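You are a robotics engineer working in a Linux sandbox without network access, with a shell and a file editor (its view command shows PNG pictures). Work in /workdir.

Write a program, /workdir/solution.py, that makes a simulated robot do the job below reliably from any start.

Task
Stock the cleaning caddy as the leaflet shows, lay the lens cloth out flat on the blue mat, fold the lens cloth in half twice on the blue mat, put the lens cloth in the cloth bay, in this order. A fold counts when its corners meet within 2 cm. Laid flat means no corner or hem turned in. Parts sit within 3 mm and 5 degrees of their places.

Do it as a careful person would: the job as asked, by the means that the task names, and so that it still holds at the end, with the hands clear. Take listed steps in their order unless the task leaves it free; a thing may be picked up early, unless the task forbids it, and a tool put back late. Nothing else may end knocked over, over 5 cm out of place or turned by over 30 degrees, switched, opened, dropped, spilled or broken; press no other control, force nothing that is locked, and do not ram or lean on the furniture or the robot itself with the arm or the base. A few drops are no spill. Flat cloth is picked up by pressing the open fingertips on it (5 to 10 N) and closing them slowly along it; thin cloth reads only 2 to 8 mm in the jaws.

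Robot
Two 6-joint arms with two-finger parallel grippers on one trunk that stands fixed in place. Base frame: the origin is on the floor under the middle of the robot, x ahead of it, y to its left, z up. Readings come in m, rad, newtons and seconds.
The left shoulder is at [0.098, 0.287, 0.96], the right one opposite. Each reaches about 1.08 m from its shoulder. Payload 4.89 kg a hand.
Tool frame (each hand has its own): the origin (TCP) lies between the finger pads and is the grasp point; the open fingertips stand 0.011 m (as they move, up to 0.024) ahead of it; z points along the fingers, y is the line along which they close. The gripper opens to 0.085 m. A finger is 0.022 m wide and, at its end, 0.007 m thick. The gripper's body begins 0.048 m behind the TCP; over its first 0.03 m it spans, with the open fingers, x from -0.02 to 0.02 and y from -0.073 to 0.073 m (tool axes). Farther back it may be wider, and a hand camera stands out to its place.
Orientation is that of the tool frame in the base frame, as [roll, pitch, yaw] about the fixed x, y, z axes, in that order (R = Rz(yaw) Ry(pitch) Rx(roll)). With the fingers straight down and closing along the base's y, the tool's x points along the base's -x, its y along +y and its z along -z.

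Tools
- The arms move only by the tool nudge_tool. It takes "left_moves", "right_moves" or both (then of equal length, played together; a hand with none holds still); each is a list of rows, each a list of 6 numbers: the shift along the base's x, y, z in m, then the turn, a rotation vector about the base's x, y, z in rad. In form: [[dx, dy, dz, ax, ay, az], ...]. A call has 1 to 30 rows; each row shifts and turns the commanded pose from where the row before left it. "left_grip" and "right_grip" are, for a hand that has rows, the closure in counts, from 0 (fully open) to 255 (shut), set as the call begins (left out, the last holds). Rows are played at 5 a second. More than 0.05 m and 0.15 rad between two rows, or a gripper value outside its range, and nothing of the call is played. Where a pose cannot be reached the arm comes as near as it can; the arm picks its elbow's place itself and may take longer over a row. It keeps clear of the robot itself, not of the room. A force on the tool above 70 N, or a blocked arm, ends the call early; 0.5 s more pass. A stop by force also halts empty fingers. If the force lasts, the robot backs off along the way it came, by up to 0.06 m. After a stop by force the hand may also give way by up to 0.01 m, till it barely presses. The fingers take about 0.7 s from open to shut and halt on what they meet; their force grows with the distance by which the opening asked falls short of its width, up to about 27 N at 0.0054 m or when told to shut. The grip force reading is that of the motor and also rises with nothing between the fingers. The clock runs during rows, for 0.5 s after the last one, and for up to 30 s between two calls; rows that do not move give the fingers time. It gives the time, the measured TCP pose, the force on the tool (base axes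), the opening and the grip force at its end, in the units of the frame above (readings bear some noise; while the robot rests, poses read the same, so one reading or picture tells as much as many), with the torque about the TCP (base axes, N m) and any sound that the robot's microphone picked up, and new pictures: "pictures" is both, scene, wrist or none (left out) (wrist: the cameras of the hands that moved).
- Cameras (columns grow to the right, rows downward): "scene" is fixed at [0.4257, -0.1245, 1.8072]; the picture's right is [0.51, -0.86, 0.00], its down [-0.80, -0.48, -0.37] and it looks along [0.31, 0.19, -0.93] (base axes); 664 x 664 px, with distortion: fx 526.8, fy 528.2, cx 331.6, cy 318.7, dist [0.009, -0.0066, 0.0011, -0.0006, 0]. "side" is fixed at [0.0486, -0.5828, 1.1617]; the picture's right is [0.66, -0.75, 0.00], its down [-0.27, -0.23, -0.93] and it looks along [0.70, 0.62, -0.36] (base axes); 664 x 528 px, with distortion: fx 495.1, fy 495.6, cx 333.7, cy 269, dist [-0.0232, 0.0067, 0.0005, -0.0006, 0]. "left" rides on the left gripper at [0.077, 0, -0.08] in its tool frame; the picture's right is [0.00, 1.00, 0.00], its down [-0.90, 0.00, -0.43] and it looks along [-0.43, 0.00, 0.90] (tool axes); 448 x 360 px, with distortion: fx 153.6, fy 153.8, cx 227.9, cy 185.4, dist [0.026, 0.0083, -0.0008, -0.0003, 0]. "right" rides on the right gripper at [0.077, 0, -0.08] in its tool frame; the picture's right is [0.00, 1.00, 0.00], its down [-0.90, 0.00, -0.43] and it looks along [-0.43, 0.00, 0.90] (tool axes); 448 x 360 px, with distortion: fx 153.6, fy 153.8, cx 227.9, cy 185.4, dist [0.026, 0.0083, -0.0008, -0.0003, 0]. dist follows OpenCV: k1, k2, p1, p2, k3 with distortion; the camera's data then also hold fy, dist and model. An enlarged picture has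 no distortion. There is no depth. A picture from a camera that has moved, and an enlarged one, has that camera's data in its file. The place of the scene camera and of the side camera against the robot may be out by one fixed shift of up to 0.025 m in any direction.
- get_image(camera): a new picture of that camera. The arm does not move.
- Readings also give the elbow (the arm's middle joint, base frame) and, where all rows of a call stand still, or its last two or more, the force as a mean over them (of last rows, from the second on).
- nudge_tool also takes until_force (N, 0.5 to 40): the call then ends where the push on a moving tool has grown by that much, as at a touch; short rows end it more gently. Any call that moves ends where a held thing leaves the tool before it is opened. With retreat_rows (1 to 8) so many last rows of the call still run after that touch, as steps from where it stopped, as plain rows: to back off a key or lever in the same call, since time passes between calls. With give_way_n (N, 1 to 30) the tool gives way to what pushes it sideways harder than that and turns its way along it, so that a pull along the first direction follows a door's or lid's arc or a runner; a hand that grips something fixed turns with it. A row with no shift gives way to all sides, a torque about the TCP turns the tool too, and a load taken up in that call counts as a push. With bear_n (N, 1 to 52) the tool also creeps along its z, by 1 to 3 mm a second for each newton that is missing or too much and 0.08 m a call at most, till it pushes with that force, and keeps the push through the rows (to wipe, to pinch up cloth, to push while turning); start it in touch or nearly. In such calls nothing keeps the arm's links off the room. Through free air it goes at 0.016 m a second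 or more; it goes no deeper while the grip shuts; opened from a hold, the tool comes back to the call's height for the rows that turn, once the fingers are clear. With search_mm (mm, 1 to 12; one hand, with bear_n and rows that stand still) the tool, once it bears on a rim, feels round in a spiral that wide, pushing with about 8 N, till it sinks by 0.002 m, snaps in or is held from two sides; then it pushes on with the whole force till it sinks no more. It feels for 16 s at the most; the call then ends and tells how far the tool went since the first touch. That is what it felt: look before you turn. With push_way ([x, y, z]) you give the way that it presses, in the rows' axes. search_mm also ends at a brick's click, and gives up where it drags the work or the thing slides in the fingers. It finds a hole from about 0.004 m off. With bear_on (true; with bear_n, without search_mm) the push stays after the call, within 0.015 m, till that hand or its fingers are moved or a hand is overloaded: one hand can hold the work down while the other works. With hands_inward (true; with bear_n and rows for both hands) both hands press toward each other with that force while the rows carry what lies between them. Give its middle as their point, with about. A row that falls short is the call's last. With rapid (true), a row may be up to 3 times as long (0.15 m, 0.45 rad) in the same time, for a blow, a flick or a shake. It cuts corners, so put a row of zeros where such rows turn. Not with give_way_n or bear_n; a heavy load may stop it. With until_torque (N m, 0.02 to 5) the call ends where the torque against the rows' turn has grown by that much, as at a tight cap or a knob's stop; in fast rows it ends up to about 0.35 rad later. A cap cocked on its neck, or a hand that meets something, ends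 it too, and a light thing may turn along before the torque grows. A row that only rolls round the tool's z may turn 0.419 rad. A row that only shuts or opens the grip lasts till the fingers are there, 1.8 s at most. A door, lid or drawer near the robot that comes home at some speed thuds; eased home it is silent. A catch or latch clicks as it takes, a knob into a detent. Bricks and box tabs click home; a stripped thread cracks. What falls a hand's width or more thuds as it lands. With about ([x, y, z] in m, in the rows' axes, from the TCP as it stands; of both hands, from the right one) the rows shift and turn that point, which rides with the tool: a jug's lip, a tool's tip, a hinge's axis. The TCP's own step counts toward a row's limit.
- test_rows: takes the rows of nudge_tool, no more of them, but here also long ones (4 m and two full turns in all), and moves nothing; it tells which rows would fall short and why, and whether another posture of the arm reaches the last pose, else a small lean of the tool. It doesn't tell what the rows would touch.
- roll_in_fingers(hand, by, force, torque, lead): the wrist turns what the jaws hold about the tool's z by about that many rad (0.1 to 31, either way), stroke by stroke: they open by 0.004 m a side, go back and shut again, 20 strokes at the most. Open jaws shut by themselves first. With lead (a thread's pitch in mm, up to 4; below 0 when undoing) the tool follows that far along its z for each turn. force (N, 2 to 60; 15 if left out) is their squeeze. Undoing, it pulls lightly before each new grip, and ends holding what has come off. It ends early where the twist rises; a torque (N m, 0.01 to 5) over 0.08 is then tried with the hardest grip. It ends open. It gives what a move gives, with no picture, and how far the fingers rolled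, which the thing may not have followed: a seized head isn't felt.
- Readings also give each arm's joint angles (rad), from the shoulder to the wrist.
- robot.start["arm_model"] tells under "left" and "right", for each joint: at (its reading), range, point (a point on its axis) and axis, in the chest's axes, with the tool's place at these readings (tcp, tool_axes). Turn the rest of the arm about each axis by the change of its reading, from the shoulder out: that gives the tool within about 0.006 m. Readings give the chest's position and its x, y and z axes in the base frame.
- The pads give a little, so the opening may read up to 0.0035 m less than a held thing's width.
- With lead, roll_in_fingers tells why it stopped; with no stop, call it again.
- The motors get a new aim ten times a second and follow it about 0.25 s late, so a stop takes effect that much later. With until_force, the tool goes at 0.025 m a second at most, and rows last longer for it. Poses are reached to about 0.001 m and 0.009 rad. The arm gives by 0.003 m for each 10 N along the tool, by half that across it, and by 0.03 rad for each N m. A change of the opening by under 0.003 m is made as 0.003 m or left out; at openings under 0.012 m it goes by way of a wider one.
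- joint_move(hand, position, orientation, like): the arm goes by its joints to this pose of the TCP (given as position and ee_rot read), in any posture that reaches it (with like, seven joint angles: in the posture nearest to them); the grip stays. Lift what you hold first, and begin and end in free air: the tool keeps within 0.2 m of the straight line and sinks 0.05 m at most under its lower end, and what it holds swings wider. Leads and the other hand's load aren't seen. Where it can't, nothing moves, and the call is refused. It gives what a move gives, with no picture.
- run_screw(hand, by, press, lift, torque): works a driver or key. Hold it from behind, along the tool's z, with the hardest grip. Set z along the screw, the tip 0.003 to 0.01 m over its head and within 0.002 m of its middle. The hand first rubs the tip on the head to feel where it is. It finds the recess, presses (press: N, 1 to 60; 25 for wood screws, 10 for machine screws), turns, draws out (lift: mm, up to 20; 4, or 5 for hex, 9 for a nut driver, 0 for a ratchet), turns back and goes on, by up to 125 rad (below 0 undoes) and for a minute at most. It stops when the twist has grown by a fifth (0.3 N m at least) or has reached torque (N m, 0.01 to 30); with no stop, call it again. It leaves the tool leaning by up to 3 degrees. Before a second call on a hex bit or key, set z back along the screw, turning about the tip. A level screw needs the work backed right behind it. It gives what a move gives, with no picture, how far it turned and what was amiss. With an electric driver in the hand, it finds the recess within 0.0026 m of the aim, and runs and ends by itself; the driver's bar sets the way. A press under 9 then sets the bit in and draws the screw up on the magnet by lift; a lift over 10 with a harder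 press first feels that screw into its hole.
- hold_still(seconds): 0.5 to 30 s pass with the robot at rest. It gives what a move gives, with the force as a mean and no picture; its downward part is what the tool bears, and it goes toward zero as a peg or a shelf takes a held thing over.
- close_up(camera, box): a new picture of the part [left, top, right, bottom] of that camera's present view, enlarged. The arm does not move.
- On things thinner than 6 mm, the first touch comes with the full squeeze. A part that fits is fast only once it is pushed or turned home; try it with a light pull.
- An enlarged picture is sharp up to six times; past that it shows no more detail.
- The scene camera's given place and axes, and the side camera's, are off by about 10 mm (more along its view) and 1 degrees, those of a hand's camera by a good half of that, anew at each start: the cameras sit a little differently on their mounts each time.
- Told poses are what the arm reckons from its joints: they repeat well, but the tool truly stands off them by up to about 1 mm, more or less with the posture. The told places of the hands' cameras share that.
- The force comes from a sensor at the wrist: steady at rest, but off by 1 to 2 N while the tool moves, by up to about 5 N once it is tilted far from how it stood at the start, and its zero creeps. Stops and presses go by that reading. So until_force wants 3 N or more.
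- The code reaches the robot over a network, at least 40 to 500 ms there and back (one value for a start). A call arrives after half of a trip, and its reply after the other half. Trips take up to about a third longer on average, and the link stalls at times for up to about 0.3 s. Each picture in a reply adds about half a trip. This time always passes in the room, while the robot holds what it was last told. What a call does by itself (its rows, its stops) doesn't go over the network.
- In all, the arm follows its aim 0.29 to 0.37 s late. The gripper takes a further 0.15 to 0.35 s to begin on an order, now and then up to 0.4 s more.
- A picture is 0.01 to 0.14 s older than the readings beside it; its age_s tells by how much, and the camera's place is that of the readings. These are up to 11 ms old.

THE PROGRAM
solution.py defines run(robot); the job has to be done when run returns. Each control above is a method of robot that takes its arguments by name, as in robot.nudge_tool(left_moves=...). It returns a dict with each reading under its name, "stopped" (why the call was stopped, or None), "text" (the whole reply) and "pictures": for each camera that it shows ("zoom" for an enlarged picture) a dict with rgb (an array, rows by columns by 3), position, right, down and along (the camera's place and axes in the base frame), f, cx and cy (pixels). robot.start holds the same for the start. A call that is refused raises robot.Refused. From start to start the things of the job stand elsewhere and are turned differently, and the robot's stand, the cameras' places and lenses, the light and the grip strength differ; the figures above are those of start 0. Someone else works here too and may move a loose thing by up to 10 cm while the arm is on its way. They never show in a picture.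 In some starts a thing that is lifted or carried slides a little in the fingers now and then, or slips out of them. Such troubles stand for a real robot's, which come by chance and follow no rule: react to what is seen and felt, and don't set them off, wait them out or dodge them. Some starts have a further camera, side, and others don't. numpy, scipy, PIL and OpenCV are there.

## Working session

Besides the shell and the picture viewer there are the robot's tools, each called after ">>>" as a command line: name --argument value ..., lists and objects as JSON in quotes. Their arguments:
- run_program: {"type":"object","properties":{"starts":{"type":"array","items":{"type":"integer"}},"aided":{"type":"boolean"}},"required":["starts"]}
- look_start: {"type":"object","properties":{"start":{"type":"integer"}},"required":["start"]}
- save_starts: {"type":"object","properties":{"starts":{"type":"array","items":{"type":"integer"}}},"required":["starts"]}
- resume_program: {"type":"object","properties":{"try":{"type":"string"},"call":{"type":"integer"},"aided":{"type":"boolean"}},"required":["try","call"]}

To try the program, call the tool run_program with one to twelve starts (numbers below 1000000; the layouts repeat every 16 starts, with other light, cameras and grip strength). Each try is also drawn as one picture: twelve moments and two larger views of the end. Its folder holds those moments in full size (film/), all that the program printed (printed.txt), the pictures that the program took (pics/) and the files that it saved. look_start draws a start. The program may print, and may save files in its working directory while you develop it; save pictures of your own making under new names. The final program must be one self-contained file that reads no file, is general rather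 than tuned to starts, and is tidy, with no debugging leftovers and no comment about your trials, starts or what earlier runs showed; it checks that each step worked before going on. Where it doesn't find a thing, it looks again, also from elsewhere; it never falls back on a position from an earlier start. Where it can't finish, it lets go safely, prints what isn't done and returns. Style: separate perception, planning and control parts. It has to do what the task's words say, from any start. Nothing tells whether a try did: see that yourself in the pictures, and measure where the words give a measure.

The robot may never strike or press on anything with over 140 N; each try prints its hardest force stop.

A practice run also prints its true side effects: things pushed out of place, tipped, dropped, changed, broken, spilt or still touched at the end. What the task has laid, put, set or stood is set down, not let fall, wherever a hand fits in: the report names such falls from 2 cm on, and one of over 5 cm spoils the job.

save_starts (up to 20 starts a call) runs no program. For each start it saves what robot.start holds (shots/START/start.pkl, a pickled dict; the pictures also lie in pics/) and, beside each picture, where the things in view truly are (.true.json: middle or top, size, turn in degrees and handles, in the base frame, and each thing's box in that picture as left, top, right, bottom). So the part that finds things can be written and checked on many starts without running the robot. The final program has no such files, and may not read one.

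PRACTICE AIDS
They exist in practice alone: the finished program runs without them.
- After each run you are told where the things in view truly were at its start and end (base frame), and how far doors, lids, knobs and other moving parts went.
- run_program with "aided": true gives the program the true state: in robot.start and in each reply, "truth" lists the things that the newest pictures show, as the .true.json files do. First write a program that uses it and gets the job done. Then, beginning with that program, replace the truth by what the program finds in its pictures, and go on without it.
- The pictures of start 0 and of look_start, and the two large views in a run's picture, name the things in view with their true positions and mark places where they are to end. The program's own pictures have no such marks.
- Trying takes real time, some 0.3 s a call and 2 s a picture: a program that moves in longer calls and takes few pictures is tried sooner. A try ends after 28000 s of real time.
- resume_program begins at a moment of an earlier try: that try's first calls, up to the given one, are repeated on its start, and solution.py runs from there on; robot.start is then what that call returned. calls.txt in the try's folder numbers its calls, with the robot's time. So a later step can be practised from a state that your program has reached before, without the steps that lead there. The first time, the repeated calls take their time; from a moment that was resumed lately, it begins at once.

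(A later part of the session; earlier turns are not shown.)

View /workdir/v/a.png

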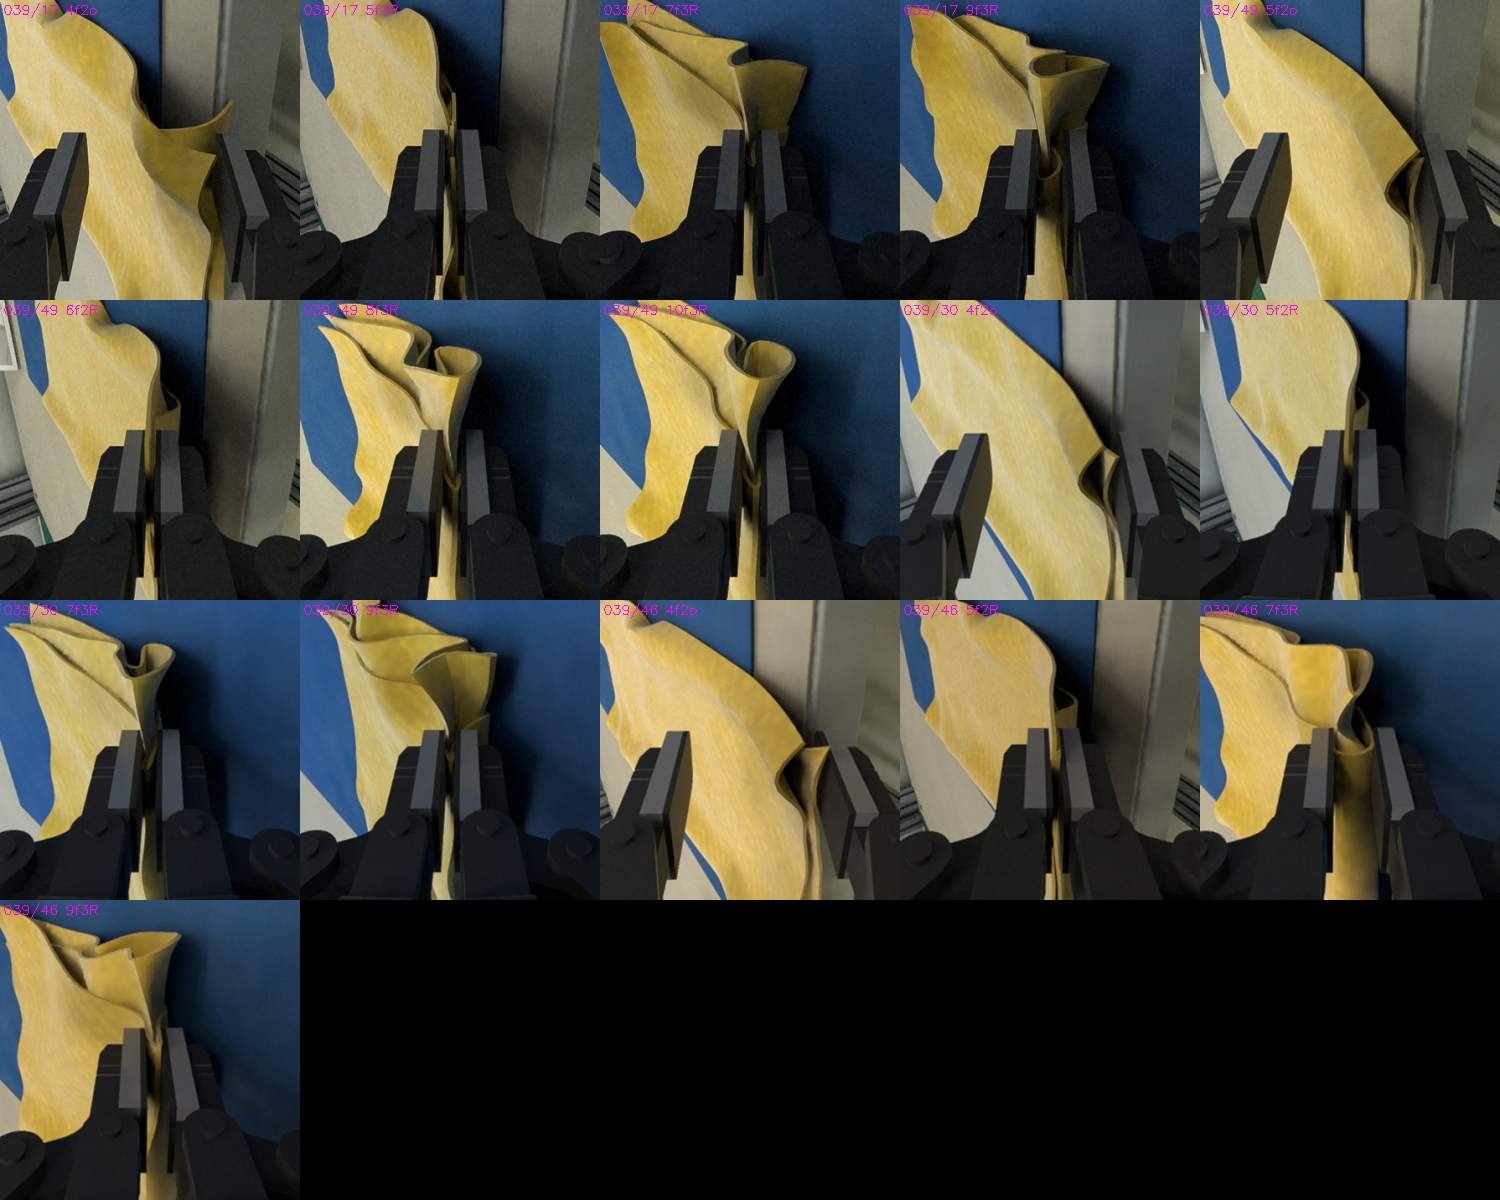

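```bash
cd /workdir && wc -l src/*.py && cat src/u_cloth.py
```

```text
    15 src/a_head.py
    70 src/b_things.py
    68 src/c_geom.py
   207 src/d_view.py
    69 src/e_mat.py
   249 src/f_parts.py
    68 src/g_caddy.py
   188 src/h_cloth.py
   136 src/m_arm.py
   239 src/n_stock.py
   133 src/o_cloth.py
   111 src/s_control.py
   361 src/t_stock.py
   462 src/u_cloth.py
  2376 total

# ---------------------------------------------------------------- the job: handling the cloth

def look_at_cloth(bench, layers=1):
    """The cloth as the scene camera shows it; if it does not, as a hand's camera does."""
    body, z = bench.body, bench.mat[3] + layers * CLOTH_THICKNESS
    for _ in range(2):
        rough = find_cloth(body.view("scene"), z)
        cloth = rough and find_cloth(body.view("scene", rough.middle, 0.27), z)
        if cloth:
            return cloth
    for hand in HANDS:
        cloth = None if holds(body, hand) else find_cloth(bench.look_down(hand, bench.point(-0.1, 0.3 * SIDE[hand])), z)
        if cloth and bench.on_bench(cloth.middle):
            return cloth
    raise Trouble("the lens cloth was not found")


def survey_cloth(bench, layers=1):
    bench.body.park()
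    cloth = look_at_cloth(bench, layers); shot(bench,cloth)
    return cloth


def sight_corners(bench, hand, point, radius):
    """The cloth's corners round a point, from two looks of a hand's camera."""
    body, views = bench.body, []
    point, height = at(point, bench.height + 0.01), 0.13 + 0.9 * radius
    for side in (1, -1):
        aside = side * SIDE[hand] * 0.25 * height * heading(arm_bearing(hand, point) + np.pi / 2)
        body.move({hand: [lookout(hand, point - aside, height)]}, {hand: 0.04}, rest=1)
        views.append(body.view(hand, point, radius))
    corners=find_corners(views, point[2]); cors(corners,views); return corners


def holds(body, hand):
    return 0.0007 < body.opening(hand) < 0.015


def both_hold(body):
    return all(holds(body, hand) for hand in HANDS)


def come_over(body, poses, opening, height=0.025):
    """Bring the open hands to a height over their poses; gives the reason if they did not get there."""
    return (body.travel({hand: tips_at(hand, pose.tip + UP * 0.09, pose.yaw, pose.lean) for hand, pose in poses.items()},
                        dict.fromkeys(poses, opening))
            or body.move({hand: [pose.raised(height)] for hand, pose in poses.items()}, rest=1))


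def pinch(body, poses, opening):
    """Press the open fingertips on the cloth and close them along it."""
    body.move({hand: [pose.raised(0.004 - tip_setback(opening))] for hand, pose in poses.items()},
              dict.fromkeys(poses, opening), step=0.02, until_force=10)
    body.stay(poses, 4, bear_n=7, push_way=DOWN)
    body.stay(poses, 2, dict.fromkeys(poses, 0.0), bear_n=7, push_way=DOWN)
    return lift_pinch(body, poses)


def lift_pinch(body, hands):
    """Raise the shut hands a little; unless each has cloth, they let go again."""
    body.shift(dict.fromkeys(hands, UP * 0.02), 2)
    plog(body,hands)
    if all(body.opening(hand) > 0.0012 for hand in hands):
        return True
    let_go(body, hands)
    return False


def pinch_span(body, cloth, span, opening):
    """Pinch the cloth with both hands, if it still lies where it was seen."""
    poses = {hand: on_fingertips(pose) for hand, pose in span.poses(level=True).items()}
    log('span',span.middle,'%.2f %.3f'%(span.angle,span.width),workable(poses),[p.lean[:2] for p in poses.values()])
    return (workable(poses) and not come_over(body, poses, opening) and cloth.unmoved(body.view("left"), span.tip("left"))
            and pinch(body, poses, opening))


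def pinch_tip(bench, hand, tip, inward, depth):
    """Pinch a tip of the cloth with the jaws across it, that far inside it."""
    corner = Corner(at(tip, bench.floor(tip) + CLOTH_THICKNESS), bearing(inward), np.pi / 2, 0.0, 1, np.zeros(3))
    poses = {hand: corner_grip(hand, corner, depth)}
    return corner if not come_over(bench.body, poses, 0.035, 0.035) and pinch(bench.body, poses, 0.035) else None


def take_corner(bench, hand, corner, deeper=0.0):
    """Close the jaws across a corner, a little lower each time, so that they catch the top layer alone."""
    body = bench.body
    depth, first, least = PAR['corner'][hand]
    pose = corner_grip(hand, corner, depth + deeper)
    if come_over(body, {hand: pose}, 0.04):
        return False
    room = 2 * pose.tip[2] - on_fingertips(pose).tip[2] - bench.floor(corner.point)
    for drop in np.arange(first, min(first + 0.008, room), 0.0012):
        body.move({hand: [pose.raised(-drop)]}, {hand: 0.04}, step=0.015, rest=1)
        body.jaws({hand: 0.02})
        body.jaws({hand: 0.0})
        log('   squeeze',hand,'%.4f'%drop,body.tip(hand),body.opening(hand))
        if body.opening(hand) > least:
            return lift_pinch(body, [hand])
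        body.jaws({hand: 0.04})
    body.move({hand: [pose.raised(0.01)]}, {hand: 0.03})
    return pinch(body, {hand: corner_grip(hand, corner, 0.024).raised(CLOTH_THICKNESS - room)}, 0.03)


def span_now(body):
    span = Span.between(*map(body.tip, HANDS))
    return replace(span, twists=np.array([body.pose(hand).yaw - span.angle for hand in HANDS]))


def follow(body, stops, step=0.03):
    """Take the cloth through some spans; tells whether both hands still have it."""
    poses = [span.poses() for span in spans_along(stops, step)]
    stopped = body.move({hand: [both[hand] for both in poses] for hand in HANDS}, step=1.2 * step)
    if stopped: log('follow',stopped[:60])
    return not stopped and both_hold(body)


def draw_taut(body, span, most):
    """Part the hands till the cloth pulls at them; gives the span a little short of that."""
    count = int(min(30, (most - span.width) / 0.003))
    if count > 0:
        body.shift({hand: span.outward(hand) * 0.0015 * count for hand in HANDS}, count, until_force=4)
    log('taut %.3f'%span_now(body).width,[body.opening(h) for h in HANDS]); cl('hang')
    return replace(span, width=span_now(body).width - 0.006)


def hang(body, span, middle, angle):
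    """Lift the pinched cloth till it hangs free and bring it over a place; gives the span there, or None."""
    now = span_now(body)
    span = replace(span, middle=now.middle, angle=now.angle, width=now.width + 0.003)
    lifted = replace(span, tilt=0.0).at_height(middle[2])
    top = replace(lifted, middle=middle, angle=angle)
    if not follow(body, [span, lifted, top]):
        return None
    body.stay(HANDS, 3)
    return top


def lower(body, span, height):
    """Bring the fingertips to a height over the span."""
    body.move({hand: [on_fingertips(pose).raised(height)] for hand, pose in span.poses().items()}, step=0.01, rest=1)


def lay_down(body, top, end, direction, length, height, drag=0.0):
    """From where the cloth hangs, draw it over the mat to the span's end place."""
    way = [replace(end.shifted(shift), tilt=share * end.tilt) for shift, share in trail(direction, length, height, drag)]
    if not both_hold(body) or not follow(body, [top, *way[:-1]]):
        return False
    lower(body, end, height)
    return True


def drop_hem(body, opening):
    """Open both hands and rise straight."""
    body.stay(HANDS, 3, dict.fromkeys(HANDS, opening))
    body.shift(dict.fromkeys(HANDS, UP * 0.04), 3)


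def let_go(body, hands, away=np.zeros(3), opening=0.035):
    body.stay(hands, 2, dict.fromkeys(hands, opening))
    poses = {hand: body.pose(hand) for hand in hands}
    body.move({hand: [pose.shifted(away * 0.015 + UP * 0.025), tips_at(hand, pose.tip + UP * 0.09, pose.yaw, pose.lean)]
               for hand, pose in poses.items()}, step=0.025)


def trail_out(bench, hand):
    """Let the cloth hang from one hand and draw it out over the mat to the left, still holding it."""
    body, end = bench.body, bench.point(-0.07, 0.25 + 0.05 * SIDE[hand])
    body.park([other for other in HANDS if other != hand])
    now = body.pose(hand)
    yaw = -SIDE[hand] * np.pi / 2
    way = [tips_at(hand, end + shift, yaw, leaning(SIDE[hand] * LEFT, 0.8 * share)) for shift, share in trail(LEFT, 0.41, 0.02)]
    body.move({hand: [tips_at(hand, at(now.tip, way[0].tip[2]), now.yaw), way[0]]}, step=0.035, rest=4)
    body.move({hand: way[1:]}, step=0.03)


def put_cloth_down(bench):
    """Lay whatever still hangs from the hands on the mat, and let go."""
    body = bench.body
    if both_hold(body):
        span = span_now(body)
        low = replace(span, middle=bench.point(-0.05, 0, 0.025), angle=np.pi / 2)
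        follow(body, [span, span.shifted(UP * 0.05), replace(low, middle=at(low.middle, span.middle[2] + 0.05)), low])
    held = [hand for hand in HANDS if holds(body, hand)]
    if len(held) == 1:
        trail_out(bench, *held)
    if held:
        let_go(body, held)


# ---------------------------------------------------------------- the job: laying the cloth flat

def take_first_corner(bench, point, radius, rank):
    """The left hand takes the corner round a point that ranks highest; gives it, or None."""
    rough = max(sight_corners(bench, "left", point, radius), key=rank, default=None)
    close = rough and [corner for corner in sight_corners(bench, "left", rough.point, 0.05) if norm(corner.point - rough.point) < 0.015]
    if not close:
        return None
    corner = replace(rough, point=at(close[0].point, (close[0].point[2] + rough.point[2]) / 2), inward=close[0].inward)
    return corner if take_corner(bench, "left", corner) else None


def turn_back(body, corner):
    """Draw the flap that the left hand holds back over its fold, which bares the next corner."""
    now = body.pose("left")
    start, way = at(now.tip, corner.point[2]), corner.unfolded
    body.move({"left": [tips_at("left", start + way * share + UP * height, now.yaw, leaning(way, lean))
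                        for share, height, lean in ((0.4, 0.06, 0.35), (0.8, 0.04, 0.7), (1.15, 0.012, 0.9))]}, step=0.02)


def take_next_corner(bench, cloth, deeper):
    """The right hand takes the corner that the flap in the left hand has bared; gives it, or None."""
    held = bench.body.tip("left")

    def best(corners):
        corners = [corner for corner in corners if abs(norm(corner.point - held) - 0.22) < 0.035 and corner.notch >= 0.45]
        return max(corners, key=lambda corner: min(corner.notch, 1) - corner.angle - 10 * abs(norm(corner.point - held) - 0.22), default=None)

    cors([cloth.corner(index) for index in cloth.tips],None)
    rough = best(map(cloth.corner, cloth.tips))
    corner = rough and (best(sight_corners(bench, "right", rough.point, 0.07)) or best(sight_corners(bench, "right", rough.point, 0.1)))
    return corner if corner and take_corner(bench, "right", corner, deeper) else None


def lay_by_corners(bench, corners):
    """Lift the cloth by the two corners in the hands, untwisting it, and lay it on the mat from the near edge on."""
    body, span = bench.body, span_now(bench.body)
    yaws = np.array([body.pose(hand).yaw + corner_turn(hand, corner) for hand, corner in zip(HANDS, corners)])
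    top = Span(bench.point(-0.12, 0, CLOTH + 0.033), np.pi / 2, 0.255, yaws - np.pi / 2)
    if follow(body, [span, replace(span.shifted(UP * 0.08), width=min(span.width, top.width)), top]):
        top = draw_taut(body, top, 0.282)
        if lay_down(body, top, replace(top, middle=bench.point(0.128, 0, CLOTH_THICKNESS)), AHEAD, 0.29, 0.004):
            let_go(body, HANDS, AHEAD)


def open_by_flap(bench, cloth):
    """Open a heap that has a corner turned over on its top: by that corner and the one that it hides."""
    body = bench.body
    first = take_first_corner(bench, cloth.middle, 0.19, lambda corner: min(corner.notch, 1) + 50 * corner.point[2])
    if first and first.turned and norm(first.unfolded) < 0.2:
        turn_back(body, first)
        for deeper in (0.0, 0.005):
            second = holds(body, "left") and take_next_corner(bench, look_at_cloth(bench), deeper)
            if second and both_hold(body):
                return lay_by_corners(bench, (first, second))
            body.park(["right"])


def far_tip(cloth, point):
    """The tip of the cloth that lies farthest from a point, and the way from it into the cloth."""
    index = norm(cloth.outline - point).argmax()
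    return cloth.at(index), unit(unit(cloth.at(index - 15) - cloth.at(index)) + unit(cloth.at(index + 15) - cloth.at(index)))


def open_by_diagonal(bench, cloth):
    """Open any heap. What hangs lowest from a hand is a corner; from a corner, it is the opposite one.

    Hung by these two and laid down, the cloth is a triangle, and the top layer at its apex is a corner next to both.
    """
    body = bench.body
    tip, inward = far_tip(cloth, bench.point(0.2, 0.0))
    for _ in range(3):
        if not pinch_tip(bench, "left", tip, inward, 0.026):
            return
        trail_out(bench, "left")
        cloth = look_at_cloth(bench); shot(bench,cloth)
        tip, inward = far_tip(cloth, body.tip("left"))
        log('tail',tip,norm(tip - body.tip("left")))
        if not holds(body, "left") or norm(tip - body.tip("left")) > 0.37:
            break
        let_go(body, ["left"], LEFT)
    if not holds(body, "left") or not pinch_tip(bench, "right", tip, inward, 0.026):
        return
    span = span_now(body)
    top = replace(span, middle=bench.point(0.05, 0.03, 0.26), angle=np.pi / 2, width=min(span.width, 0.37))
    if not (follow(body, [span, replace(span.shifted(UP * 0.1), width=top.width), top])
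            and lay_down(body, top, replace(top, middle=bench.point(-0.16, 0.03, CLOTH_THICKNESS)), -AHEAD, 0.21, 0.006, 0.02)):
        return
    let_go(body, ["right"])
    body.park(["right"])
    cloth = look_at_cloth(bench); shot(bench,cloth)
    apex, inward = far_tip(cloth, bench.point(-1.0, 0.03))
    second = pinch_tip(bench, "right", apex, inward, 0.04)
    if second and both_hold(body):
        lay_by_corners(bench, (replace(second, inward=-np.pi / 2), second))


def lay_again(bench, cloth):
    """Take a cloth that lies nearly flat by one hem and lay it anew, from the far edge on."""
    body, span = bench.body, hem_span(cloth)
    top = pinch_span(body, cloth, span, 0.045) and hang(body, span, bench.point(0.15, 0, 0.3), np.pi / 2)
    if top and lay_down(body, top, replace(top, middle=bench.point(-0.135, 0, CLOTH_THICKNESS)), -AHEAD, 0.266, 0.015):
        drop_hem(body, 0.06)


def on_mat(bench, cloth):
    return abs(local(cloth.outline, bench.mat)[:, :2]).max() < MAT / 2 + 0.002


def lay_flat(bench, fresh):
    """Lay the cloth flat on the mat; `fresh` if it has not been handled yet."""
    for _ in range(9):
        cloth = survey_cloth(bench)
        if cloth.flat and on_mat(bench, cloth) and not PAR.pop('again',0):
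            return cloth
        if cloth.spread > 0.7:
            lay_again(bench, cloth)
        elif fresh:
            open_by_flap(bench, cloth)
        else:
            open_by_diagonal(bench, cloth)
        fresh = False
        put_cloth_down(bench)
    raise Trouble("the lens cloth does not lie flat")


# ---------------------------------------------------------------- the job: folding the cloth and putting it away

def sight_hem(bench, guess):
    """The ends of the hem that trails behind the hands, each from its hand's camera, as a span; `guess` is one."""
    ends = []
    for hand in HANDS:
        cloth = find_cloth(bench.body.view(hand, guess.tip(hand), 0.09), guess.middle[2])
        end = cloth and cloth.corner_near(guess.tip(hand), -guess.ahead, guess.outward(hand))
        ends.append(end if cloth and norm(end - guess.tip(hand)) < 0.06 else guess.tip(hand))
        T=own(); j=norm(T-ends[-1]).argmin(); log('   seen',hand,'ABCD'[j],'landed',np.round((T[j]-guess.tip(hand))*1000),'err',np.round((ends[-1]-T[j])*1000))
    return Span.between(*ends)


def fold_once(bench, cloth):
    """Hang the cloth by its near hem, lay its lower half on the mat and bring the hem back over it.

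    That way the pinched hem is not turned over. The strip ends with its crease to the left and its near end a
    little over the bench's edge.
    """
    body, span = bench.body, Span.between(*cloth.ends(-AHEAD)).inset(0.012, 0.0115)
    start = bench.point(bench.edge + PAR['x1'], np.clip(-bench.mat[1], -0.1, 0.1) - 0.055, 2 * CLOTH_THICKNESS)
    top = pinch_span(body, cloth, span, 0.045) and hang(body, span, start - LEFT * 0.02 + UP * 0.296, np.pi + bench.mat[2])
    if not top:
        return
    way = [replace(top, middle=start + top.ahead * ahead + UP * up)
           for ahead, up in ((-0.01, 0.266), (0, 0.236), (0.18, 0.0775), (0.15, 0.1))]
    if not follow(body, [top, *way], 0.025):
        return
    body.stay(HANDS, 1)
    hem = sight_hem(bench, replace(top, middle=start - top.ahead * 0.022 - UP * CLOTH_THICKNESS, width=top.width + 0.024))
    end = hem.inset(0.012, PAR['reach1']).at_height(start[2])
    end = replace(end, twists=top.twists, width=top.width + np.clip(end.width - top.width, -0.005, 0.004)).shifted(AHEAD*PAR['dx1'])
    if follow(body, [way[-1], *arch(way[-1], end, ((0.4, 0.085), (0.86, 0.02+PAR['h1'])))], 0.025):
        lower(body, end, PAR['h1'])
        drop_hem(body, 0.06)


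def take_overhang(bench, cloth, span):
    """Take both layers by their faces where they stand over the bench's edge, with a finger from below."""
    body, opening = bench.body, 0.04
    finger = opening / 2 * (span.ahead * np.cos(span.tilt) - UP * np.sin(span.tilt))
    level = span.shifted(finger + span.ahead * PAR['dx2'])
    under = level.shifted(-UP * 0.018)
    before = under.shifted(-span.ahead * 0.045).poses()
    if come_over(body, before, opening, 0.04) or not (cloth.unmoved(body.view("left"), span.tip("left") + span.ahead * 0.07) or 1):
        return None
    if body.move({hand: [before[hand], under.poses()[hand], level.poses()[hand]] for hand in HANDS}, step=0.015, rest=1):
        return None
    log('   under',[body.force(h) for h in HANDS]); wpic(body,'right','f2o')
    body.jaws(dict.fromkeys(HANDS, opening / 2))
    body.jaws(dict.fromkeys(HANDS, 0.0))
    return level.shifted(UP * 0.02) if lift_pinch(body, HANDS) else None


def fold_again(bench, cloth):
    """Take the strip's near end and lay it over on the far end."""
    body, near, far = bench.body, cloth.ends(-AHEAD), cloth.ends(AHEAD)[::-1]
    x, y, _ = local(near, bench.mat).T
    overhang, aside = bench.edge - x, np.array(PAR['aside2'])
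    T=own(); o=np.argsort(T[:,0]); log('   overhang',overhang,'near err',np.round((near[1]-T[o[:2]])*1000).tolist(),'far err',np.round((far[1]-T[o[2:]])*1000).tolist())
    span = Span.between(*(bench.point(bench.edge, along, PAR['z2']) for along in y)).inset(aside, 0.0)
    span = overhang.min() > 0.003 and take_overhang(bench, cloth, replace(span, tilt=-PAR['th2']))
    if not span:
        return
    wpic(body,'right','f2R')
    end = Span.between(*far).at_height(bench.mat[3] + 4 * CLOTH_THICKNESS).inset(aside, -overhang - PAR['reach2'])
    width = span.width + np.clip(end.width - span.width, -0.004, 0.003)
    end = replace(end.shifted(end.outward("right") * (end.width - width) / 2), width=width, tilt=PAR['t2'])
    top=PAR['top2']
    if follow(body, [span, *arch(span, end, ((0.12, 0.06), (0.3, 0.85*top), (0.5, top), (0.7, 0.85*top), (0.93, 0.02+PAR['h2'])))], 0.025):
        lower(body, end, PAR['h2']); plog(body,HANDS)
        drop_hem(body, PAR['rel2'])


def fold_twice(bench):
    """Lay the cloth flat and fold it. A fold that did not get going is tried again; after a bad one it is laid flat anew."""
    for attempt in range(3):
        cloth = lay_flat(bench, attempt == 0 and not PAR.get('skip'))
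        for _ in range(4):
            if cloth.flat:
                fold_once(bench, cloth)
            elif cloth.folded(1):
                fold_again(bench, cloth)
            else:
                break
            put_cloth_down(bench)
            cloth = survey_cloth(bench, 2)
        if cloth.folded(2) and on_mat(bench, cloth):
            return cloth
    raise Trouble("the lens cloth is not folded twice")


def scoop_up(bench, cloth):
    """Take both ends of the last crease from the side and lift the folded cloth till it hangs; gives the span, or None."""
    body, opening = bench.body, PAR['w3']
    span = crease_scoop(cloth, bench.mat[3], opening)
    before = span.shifted(-span.ahead * 0.035).poses()
    if come_over(body, before, opening) or not cloth.unmoved(body.view("left"), span.tip("left")):
        return None
    body.move({hand: [before[hand], pose] for hand, pose in span.poses().items()}, step=0.01, rest=1)
    body.jaws(dict.fromkeys(HANDS, opening / 2))
    body.jaws(dict.fromkeys(HANDS, 0.0))
    plog(body,HANDS); wpic(body,'right','f3R')
    if not both_hold(body):
        let_go(body, HANDS, -AHEAD)
        return None
    span = replace(span_now(body), tilt=span.tilt)
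    top = replace(span, middle=at(span.middle + span.ahead * 0.11, bench.mat[3] + 0.2), tilt=0.0)
    way = [span, replace(span.shifted(span.ahead * 0.03 + UP * 0.06), tilt=span.tilt / 2), top]
    return top if follow(body, way, 0.025) else None


def lay_in_bay(bench, top):
    """Lower the hanging cloth's hems into the bay at the wells' side and lay it toward the far wall."""
    body, caddy = bench.body, bench.caddy
    way = unit(caddy.point(0, -1) - caddy.point(0, 0))
    floor = caddy.point(0, BAY_MIDDLE, CADDY_HEIGHT - BAY_FLOOR - CLOTH_THICKNESS)
    end = replace(top, middle=floor + way * PAR['end3'], angle=bearing(way) % (2 * np.pi) - np.pi / 2, tilt=-PAR['t3'])
    over = replace(end, middle=at(floor - way * 0.05, top.middle[2]), tilt=0.0)
    inside = replace(over, middle=at(over.middle, floor[2] + 0.16))
    if follow(body, [top, over, inside], 0.025) and lay_down(body, inside, end, way, 0.13, 0.014):
        log('bay',[body.force(h) for h in HANDS])
        let_go(body, HANDS, opening=0.028)


def in_bay(caddy, cloth):
    beyond = abs(local(cloth.outline, caddy.pose)[:, :2] - [0, BAY_MIDDLE]) - np.array(BAY) / 2
    log('beyond',beyond.max(0))
    return beyond.max() < 0.008


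def put_away(bench):
    """Draw the caddy beside the folded cloth, where both hands reach its bay, and lay the cloth in."""
    body = bench.body
    bench.look_for_caddy()
    move_caddy(body, bench, np.array([*bench.point(-0.045, -0.13)[:2], bench.mat[2] - np.pi / 2]), 0.02)
    for _ in range(3):
        cloth = survey_cloth(bench, 3)
        bench.look_for_caddy()
        if in_bay(bench.caddy, cloth):
            return
        top = cloth.folded(2) and caddy_gap(bench.caddy.pose, cloth.outline) > 0 and scoop_up(bench, cloth)
        if top:
            lay_in_bay(bench, top)
        put_cloth_down(bench)
    raise Trouble("the lens cloth is not in its bay")
```

```bash
cd /workdir && cat src/o_cloth.py src/s_control.py
```

```text
# ---------------------------------------------------------------- planning: hands on the cloth

@dataclass
class Span:
    """The line between the two hands' fingertips, and how the hands stand to it."""
    middle: np.ndarray
    angle: float        # of the way from the right hand to the left
    width: float
    twists: np.ndarray = field(default_factory=lambda: np.array([-np.pi, 0.0]))     # the hands' yaws, less the angle
    tilt: float = 0.0   # of both hands, toward `ahead`
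    splay: np.ndarray = field(default_factory=lambda: np.zeros(2))      # the least that each hand leans outward

    @classmethod
    def between(cls, left, right):
        return cls((left + right) / 2, np.pi / 2 + wrap(bearing(left - right) - np.pi / 2), norm(left - right))

    @property
    def ahead(self):
        return heading(self.angle - np.pi / 2)

    def outward(self, hand):
        return SIDE[hand] * heading(self.angle)

    def tip(self, hand):
        return self.middle + self.outward(hand) * self.width / 2

    def shifted(self, shift):
        return replace(self, middle=self.middle + shift)

    def at_height(self, z):
        return replace(self, middle=at(self.middle, z))

    def inset(self, aside, ahead):
        """The span with its tips moved toward each other and ahead; each is one length, or the left's and the right's."""
        tips = [self.tip(hand) - self.outward(hand) * a + self.ahead * b
                for hand, a, b in zip(HANDS, np.broadcast_to(aside, 2), np.broadcast_to(ahead, 2))]
        return replace(Span.between(*tips), twists=self.twists, tilt=self.tilt, splay=self.splay)

    def toward(self, other, share):
        return Span(*(a + share * (b - a) for a, b in zip(vars(self).values(), vars(other).values())))

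    def poses(self, level=False):
        """Both hands' poses, leant apart as far as keeps the arms clear of each other."""
        for spread in np.arange(0, 0.61, 0.04):
            poses = {hand: unwound(hand, tips_at(hand, self.tip(hand), self.angle + twist,
                                                 leaning(self.outward(hand), max(spread, splay)) + leaning(self.ahead, self.tilt), level))
                     for hand, twist, splay in zip(HANDS, self.twists, self.splay)}
            if arms_apart(poses) > 0.005:
                break
        return poses


def unwound(hand, pose):
    return replace(pose, yaw=pose.yaw - 1.01 * overwound(hand, pose))


def spans_along(stops, step=0.03):
    """Spans at small steps from each stop to the next."""
    return [a.toward(b, share) for a, b in zip(stops, stops[1:])
            for share in np.linspace(0, 1, int(max(norm(b.middle - a.middle) / step, abs(b.angle - a.angle) / 0.12)) + 2)[1:]]


def on_fingertips(pose):
    """The pose raised so far that the fingertips' lower edge, not their middle, is at its place."""
    return pose.raised(abs(pose.axes[2, :2]) @ [FINGER / 2, 0.007])


def workable(poses):
    return all(in_reach(hand, pose) for hand, pose in poses.items()) and arms_apart(poses) > -0.005


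def lookout(hand, point, height):
    """The pose that has the hand's camera about that high over a point, on the far side of the fingers."""
    yaw = arm_bearing(hand, point) - SIDE[hand] * 2.6
    return unwound(hand, tips_at(hand, point + UP * (height - 0.1) + heading(yaw) * 0.077, yaw))


def corner_turn(hand, corner):
    """How far a hand has to turn a corner so that the cloth trails flat behind hands that go away from the robot."""
    short = wrap(bearing([-1, -SIDE[hand]]) - corner.inward)
    if not corner.turned:
        return short
    flap = wrap(corner.inward + corner.side * np.pi / 4 + np.pi)
    return -2 * flap + wrap(short + 2 * flap)


def corner_grip(hand, corner, depth):
    """The pose in which the jaws close across a corner, up to a depth, with room in the wrist's range to turn it after."""
    inward, winding = heading(corner.inward), corner_turn(hand, corner)
    poses = [tips_at(hand, corner.point + inward * 0.012, usable_yaw(hand, corner.point, corner.inward + half), level=True)
             for half in (0, np.pi)]
    pose = min(poses, key=lambda pose: 9 * (not in_reach(hand, pose)) + abs(pose.yaw + SIDE[hand] * 1.2)
               + 9 * abs(overwound(hand, replace(pose, yaw=pose.yaw + winding))))
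    for _ in range(3):
        edge = pose.axes[:, 0] * np.sign(pose.axes[:, 0] @ inward) * FINGER / 2
        pose = tips_at(hand, corner.point + inward * depth - edge + UP * min(edge[2], 0), pose.yaw, level=True)
    return pose


def trail(direction, length, height, drag=0.0):
    """The way that lays down what hangs by that length: shifts from its end, each with the share of the hand's last tilt."""
    return [(UP * up - direction * back, share) for back, up, share in
            ((length + 0.02 + drag, length + 0.03, 0), (length + 0.01 + 0.8 * drag, length, 0), (length, length - 0.03, 0),
             (0.045, 0.037, 1), (0.005, height + 0.01, 1), (0, height, 1))]


def hem_span(cloth):
    """Where to take a cloth that lies nearly flat: at both ends of its best hem within reach."""
    spans = []
    for direction in (-AHEAD, LEFT, -LEFT):
        side = cloth.side(direction)
        along, inward = side_axes(side)
        ends = [cloth.edge(end + way * 0.03 + inward * 0.02, -way) + way * 0.014 for end, way in ((side[0], along), (side[-1], -along))]
        span = Span.between(*(cloth.edge(end, -inward) + inward * 0.008 for end in ends))
        folds = sum((norm(cloth.folds - end) < 0.04).sum() for end in ends)
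        spans.append((span.width - 0.0002 * folds - 0.02 * abs(direction[1]) - (not workable(span.poses(level=True))), span))
    return max(spans, key=lambda scored: scored[0])[1]


def arch(start, end, shape):
    """Spans on the way from one to another, each given as its share of the way and its height over the end."""
    return [start.toward(end, share).at_height(end.middle[2] + height) for share, height in shape]


def crease_scoop(cloth, floor, opening):
    """The span in which the hands, leant toward the robot, have both ends of the last crease between their fingers."""
    side, tilt = cloth.side(-AHEAD), PAR['th']
    along, inward = side_axes(side)
    middle = cloth.edge(side.mean(axis=0), -inward) + inward * 0.02
    ends = [cloth.edge(cloth.edge(middle, way) - way * aside, -inward) for way, aside in zip((-along, along), PAR['aside3'])]
    height = floor + (opening / 2 + 0.007) * np.sin(tilt) + 0.0005
    return replace(Span.between(*(at(end + inward * (PAR['ins'] + opening / 2 * np.cos(tilt)), height) for end in ends)), tilt=-tilt)

# ---------------------------------------------------------------- control: hands and cameras

class Trouble(Exception):
    """A step that did not work and cannot be put right."""


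class Body:
    """The robot's hands and cameras, with their newest readings."""

    def __init__(self, robot):
        self.robot = robot
        self.readings = dict(robot.start)
        self.mounts = {camera: np.zeros(6) for camera in MOUNT_ERROR}
        self.first_views = {camera: self.view(camera) for camera in self.mounts}

    def note(self, reply):
        self.readings.update({key: value for key, value in reply.items() if key.startswith(HANDS)})
        return reply

    def state(self, hand):
        axes = Rotation.from_euler("xyz", self.readings[hand + "_ee_rot"]).as_matrix()
        return HandState(np.array(self.readings[hand + "_position"], float), axes, self.opening(hand))

    def pose(self, hand):
        state = self.state(hand)
        across = np.cross(-UP, state.axes[:, 2])
        lean = unit(across) * np.arctan2(norm(across), -state.axes[2, 2])
        yaw = bearing(-(turn(-lean) @ state.axes)[:, 0])
        return Pose(state.position, usable_yaw(hand, state.position, yaw), lean)

    def tip(self, hand):
        return self.pose(hand).tip

    def opening(self, hand):
        return self.readings[hand + "_opening"]

    def force(self, hand):
        return np.array(self.readings[hand + "_force"], float)

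    def view(self, camera, point=None, radius=None):
        """A new picture; with a point, an enlarged one of what lies within the radius round it."""
        hand = self.state(camera) if camera in HANDS else None
        if point is None:
            picture = self.robot.get_image(camera=camera)["pictures"][camera]
        else:
            first = self.first_views[camera]
            if hand:
                point = first.hand.position + first.hand.axes @ hand.axes.T @ (point - hand.position)
            picture = self.robot.close_up(camera=camera, box=first.box(point, radius))["pictures"]["zoom"]
        return View(picture, self.mounts[camera], hand)

    def play(self, rows, openings=None, **options):
        """Play rows for one hand or both; gives the reason if they were stopped."""
        grips = {hand + "_grip": int(np.clip(round(255 * (1 - opening / STROKE)), 0, 255))
                 for hand, opening in (openings or {}).items()}
        for first in range(0, max(map(len, rows.values())), 30):
            moves = {hand + "_moves": np.asarray(part[first:first + 30], float).tolist() for hand, part in rows.items()}
            reply = self.note(self.robot.nudge_tool(**moves, **grips, **options))
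            if reply["stopped"]:
                return reply["stopped"]
        return None

    def rows_for(self, ways, step, spin):
        """Rows that take each hand through its list of poses, the hands in time with each other."""
        rows = {hand: [] for hand in ways}
        now = {hand: self.pose(hand) for hand in ways}
        for poses in zip(*ways.values()):
            goal = dict(zip(ways, poses))
            count = int(max(max(norm(goal[h].position - now[h].position) / step,
                                np.hypot(goal[h].yaw - now[h].yaw, norm(goal[h].lean - now[h].lean)) / spin)
                            for h in ways)) + 1
            for hand in ways:
                between = [now[hand].toward(goal[hand], k / count) for k in range(count + 1)]
                rows[hand] += [np.r_[b.position - a.position, Rotation.from_matrix(b.axes @ a.axes.T).as_rotvec()]
                               for a, b in zip(between, between[1:])]
            now = goal
        return rows

    def move(self, ways, openings=None, step=0.045, spin=0.14, rest=0, **options):
        """Take the hands through their poses; gives the reason if they did not get there."""
        rows = self.rows_for(ways, step, spin)
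        stopped = self.play({hand: part + [np.zeros(6)] * rest for hand, part in rows.items()}, openings, **options)
        if not stopped and any(norm(self.pose(hand).position - ways[hand][-1].position) > 0.015 for hand in ways):
            return "the arm fell short"
        return stopped

    def shift(self, shifts, count, openings=None, **options):
        rows = {hand: [np.r_[np.asarray(shift, float) / count, 0, 0, 0]] * count for hand, shift in shifts.items()}
        return self.play(rows, openings, **options)

    def stay(self, hands, count=1, openings=None, **options):
        return self.shift({hand: np.zeros(3) for hand in hands}, count, openings, **options)

    def jaws(self, openings):
        return self.stay(openings, 1, openings)

    def travel(self, goals, openings=None):
        """Take the hands straight to their goals, one after the other if they would meet."""
        for hands in order_of_going({hand: self.pose(hand) for hand in HANDS}, goals):
            stopped = self.move({hand: [goals[hand]] for hand in hands}, openings and {hand: openings[hand] for hand in hands})
            if stopped:
                return stopped
        return None

    def park(self, hands=HANDS):
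        """Up, and back to where the arms hide nothing from the scene camera."""
        low = {hand: self.pose(hand) for hand in hands if self.tip(hand)[2] < 0.9}
        if low:
            self.move({hand: [tips_at(hand, at(now.tip, 0.92), now.yaw, now.lean)] for hand, now in low.items()})
        return self.travel({hand: parked(hand) for hand in hands})
```

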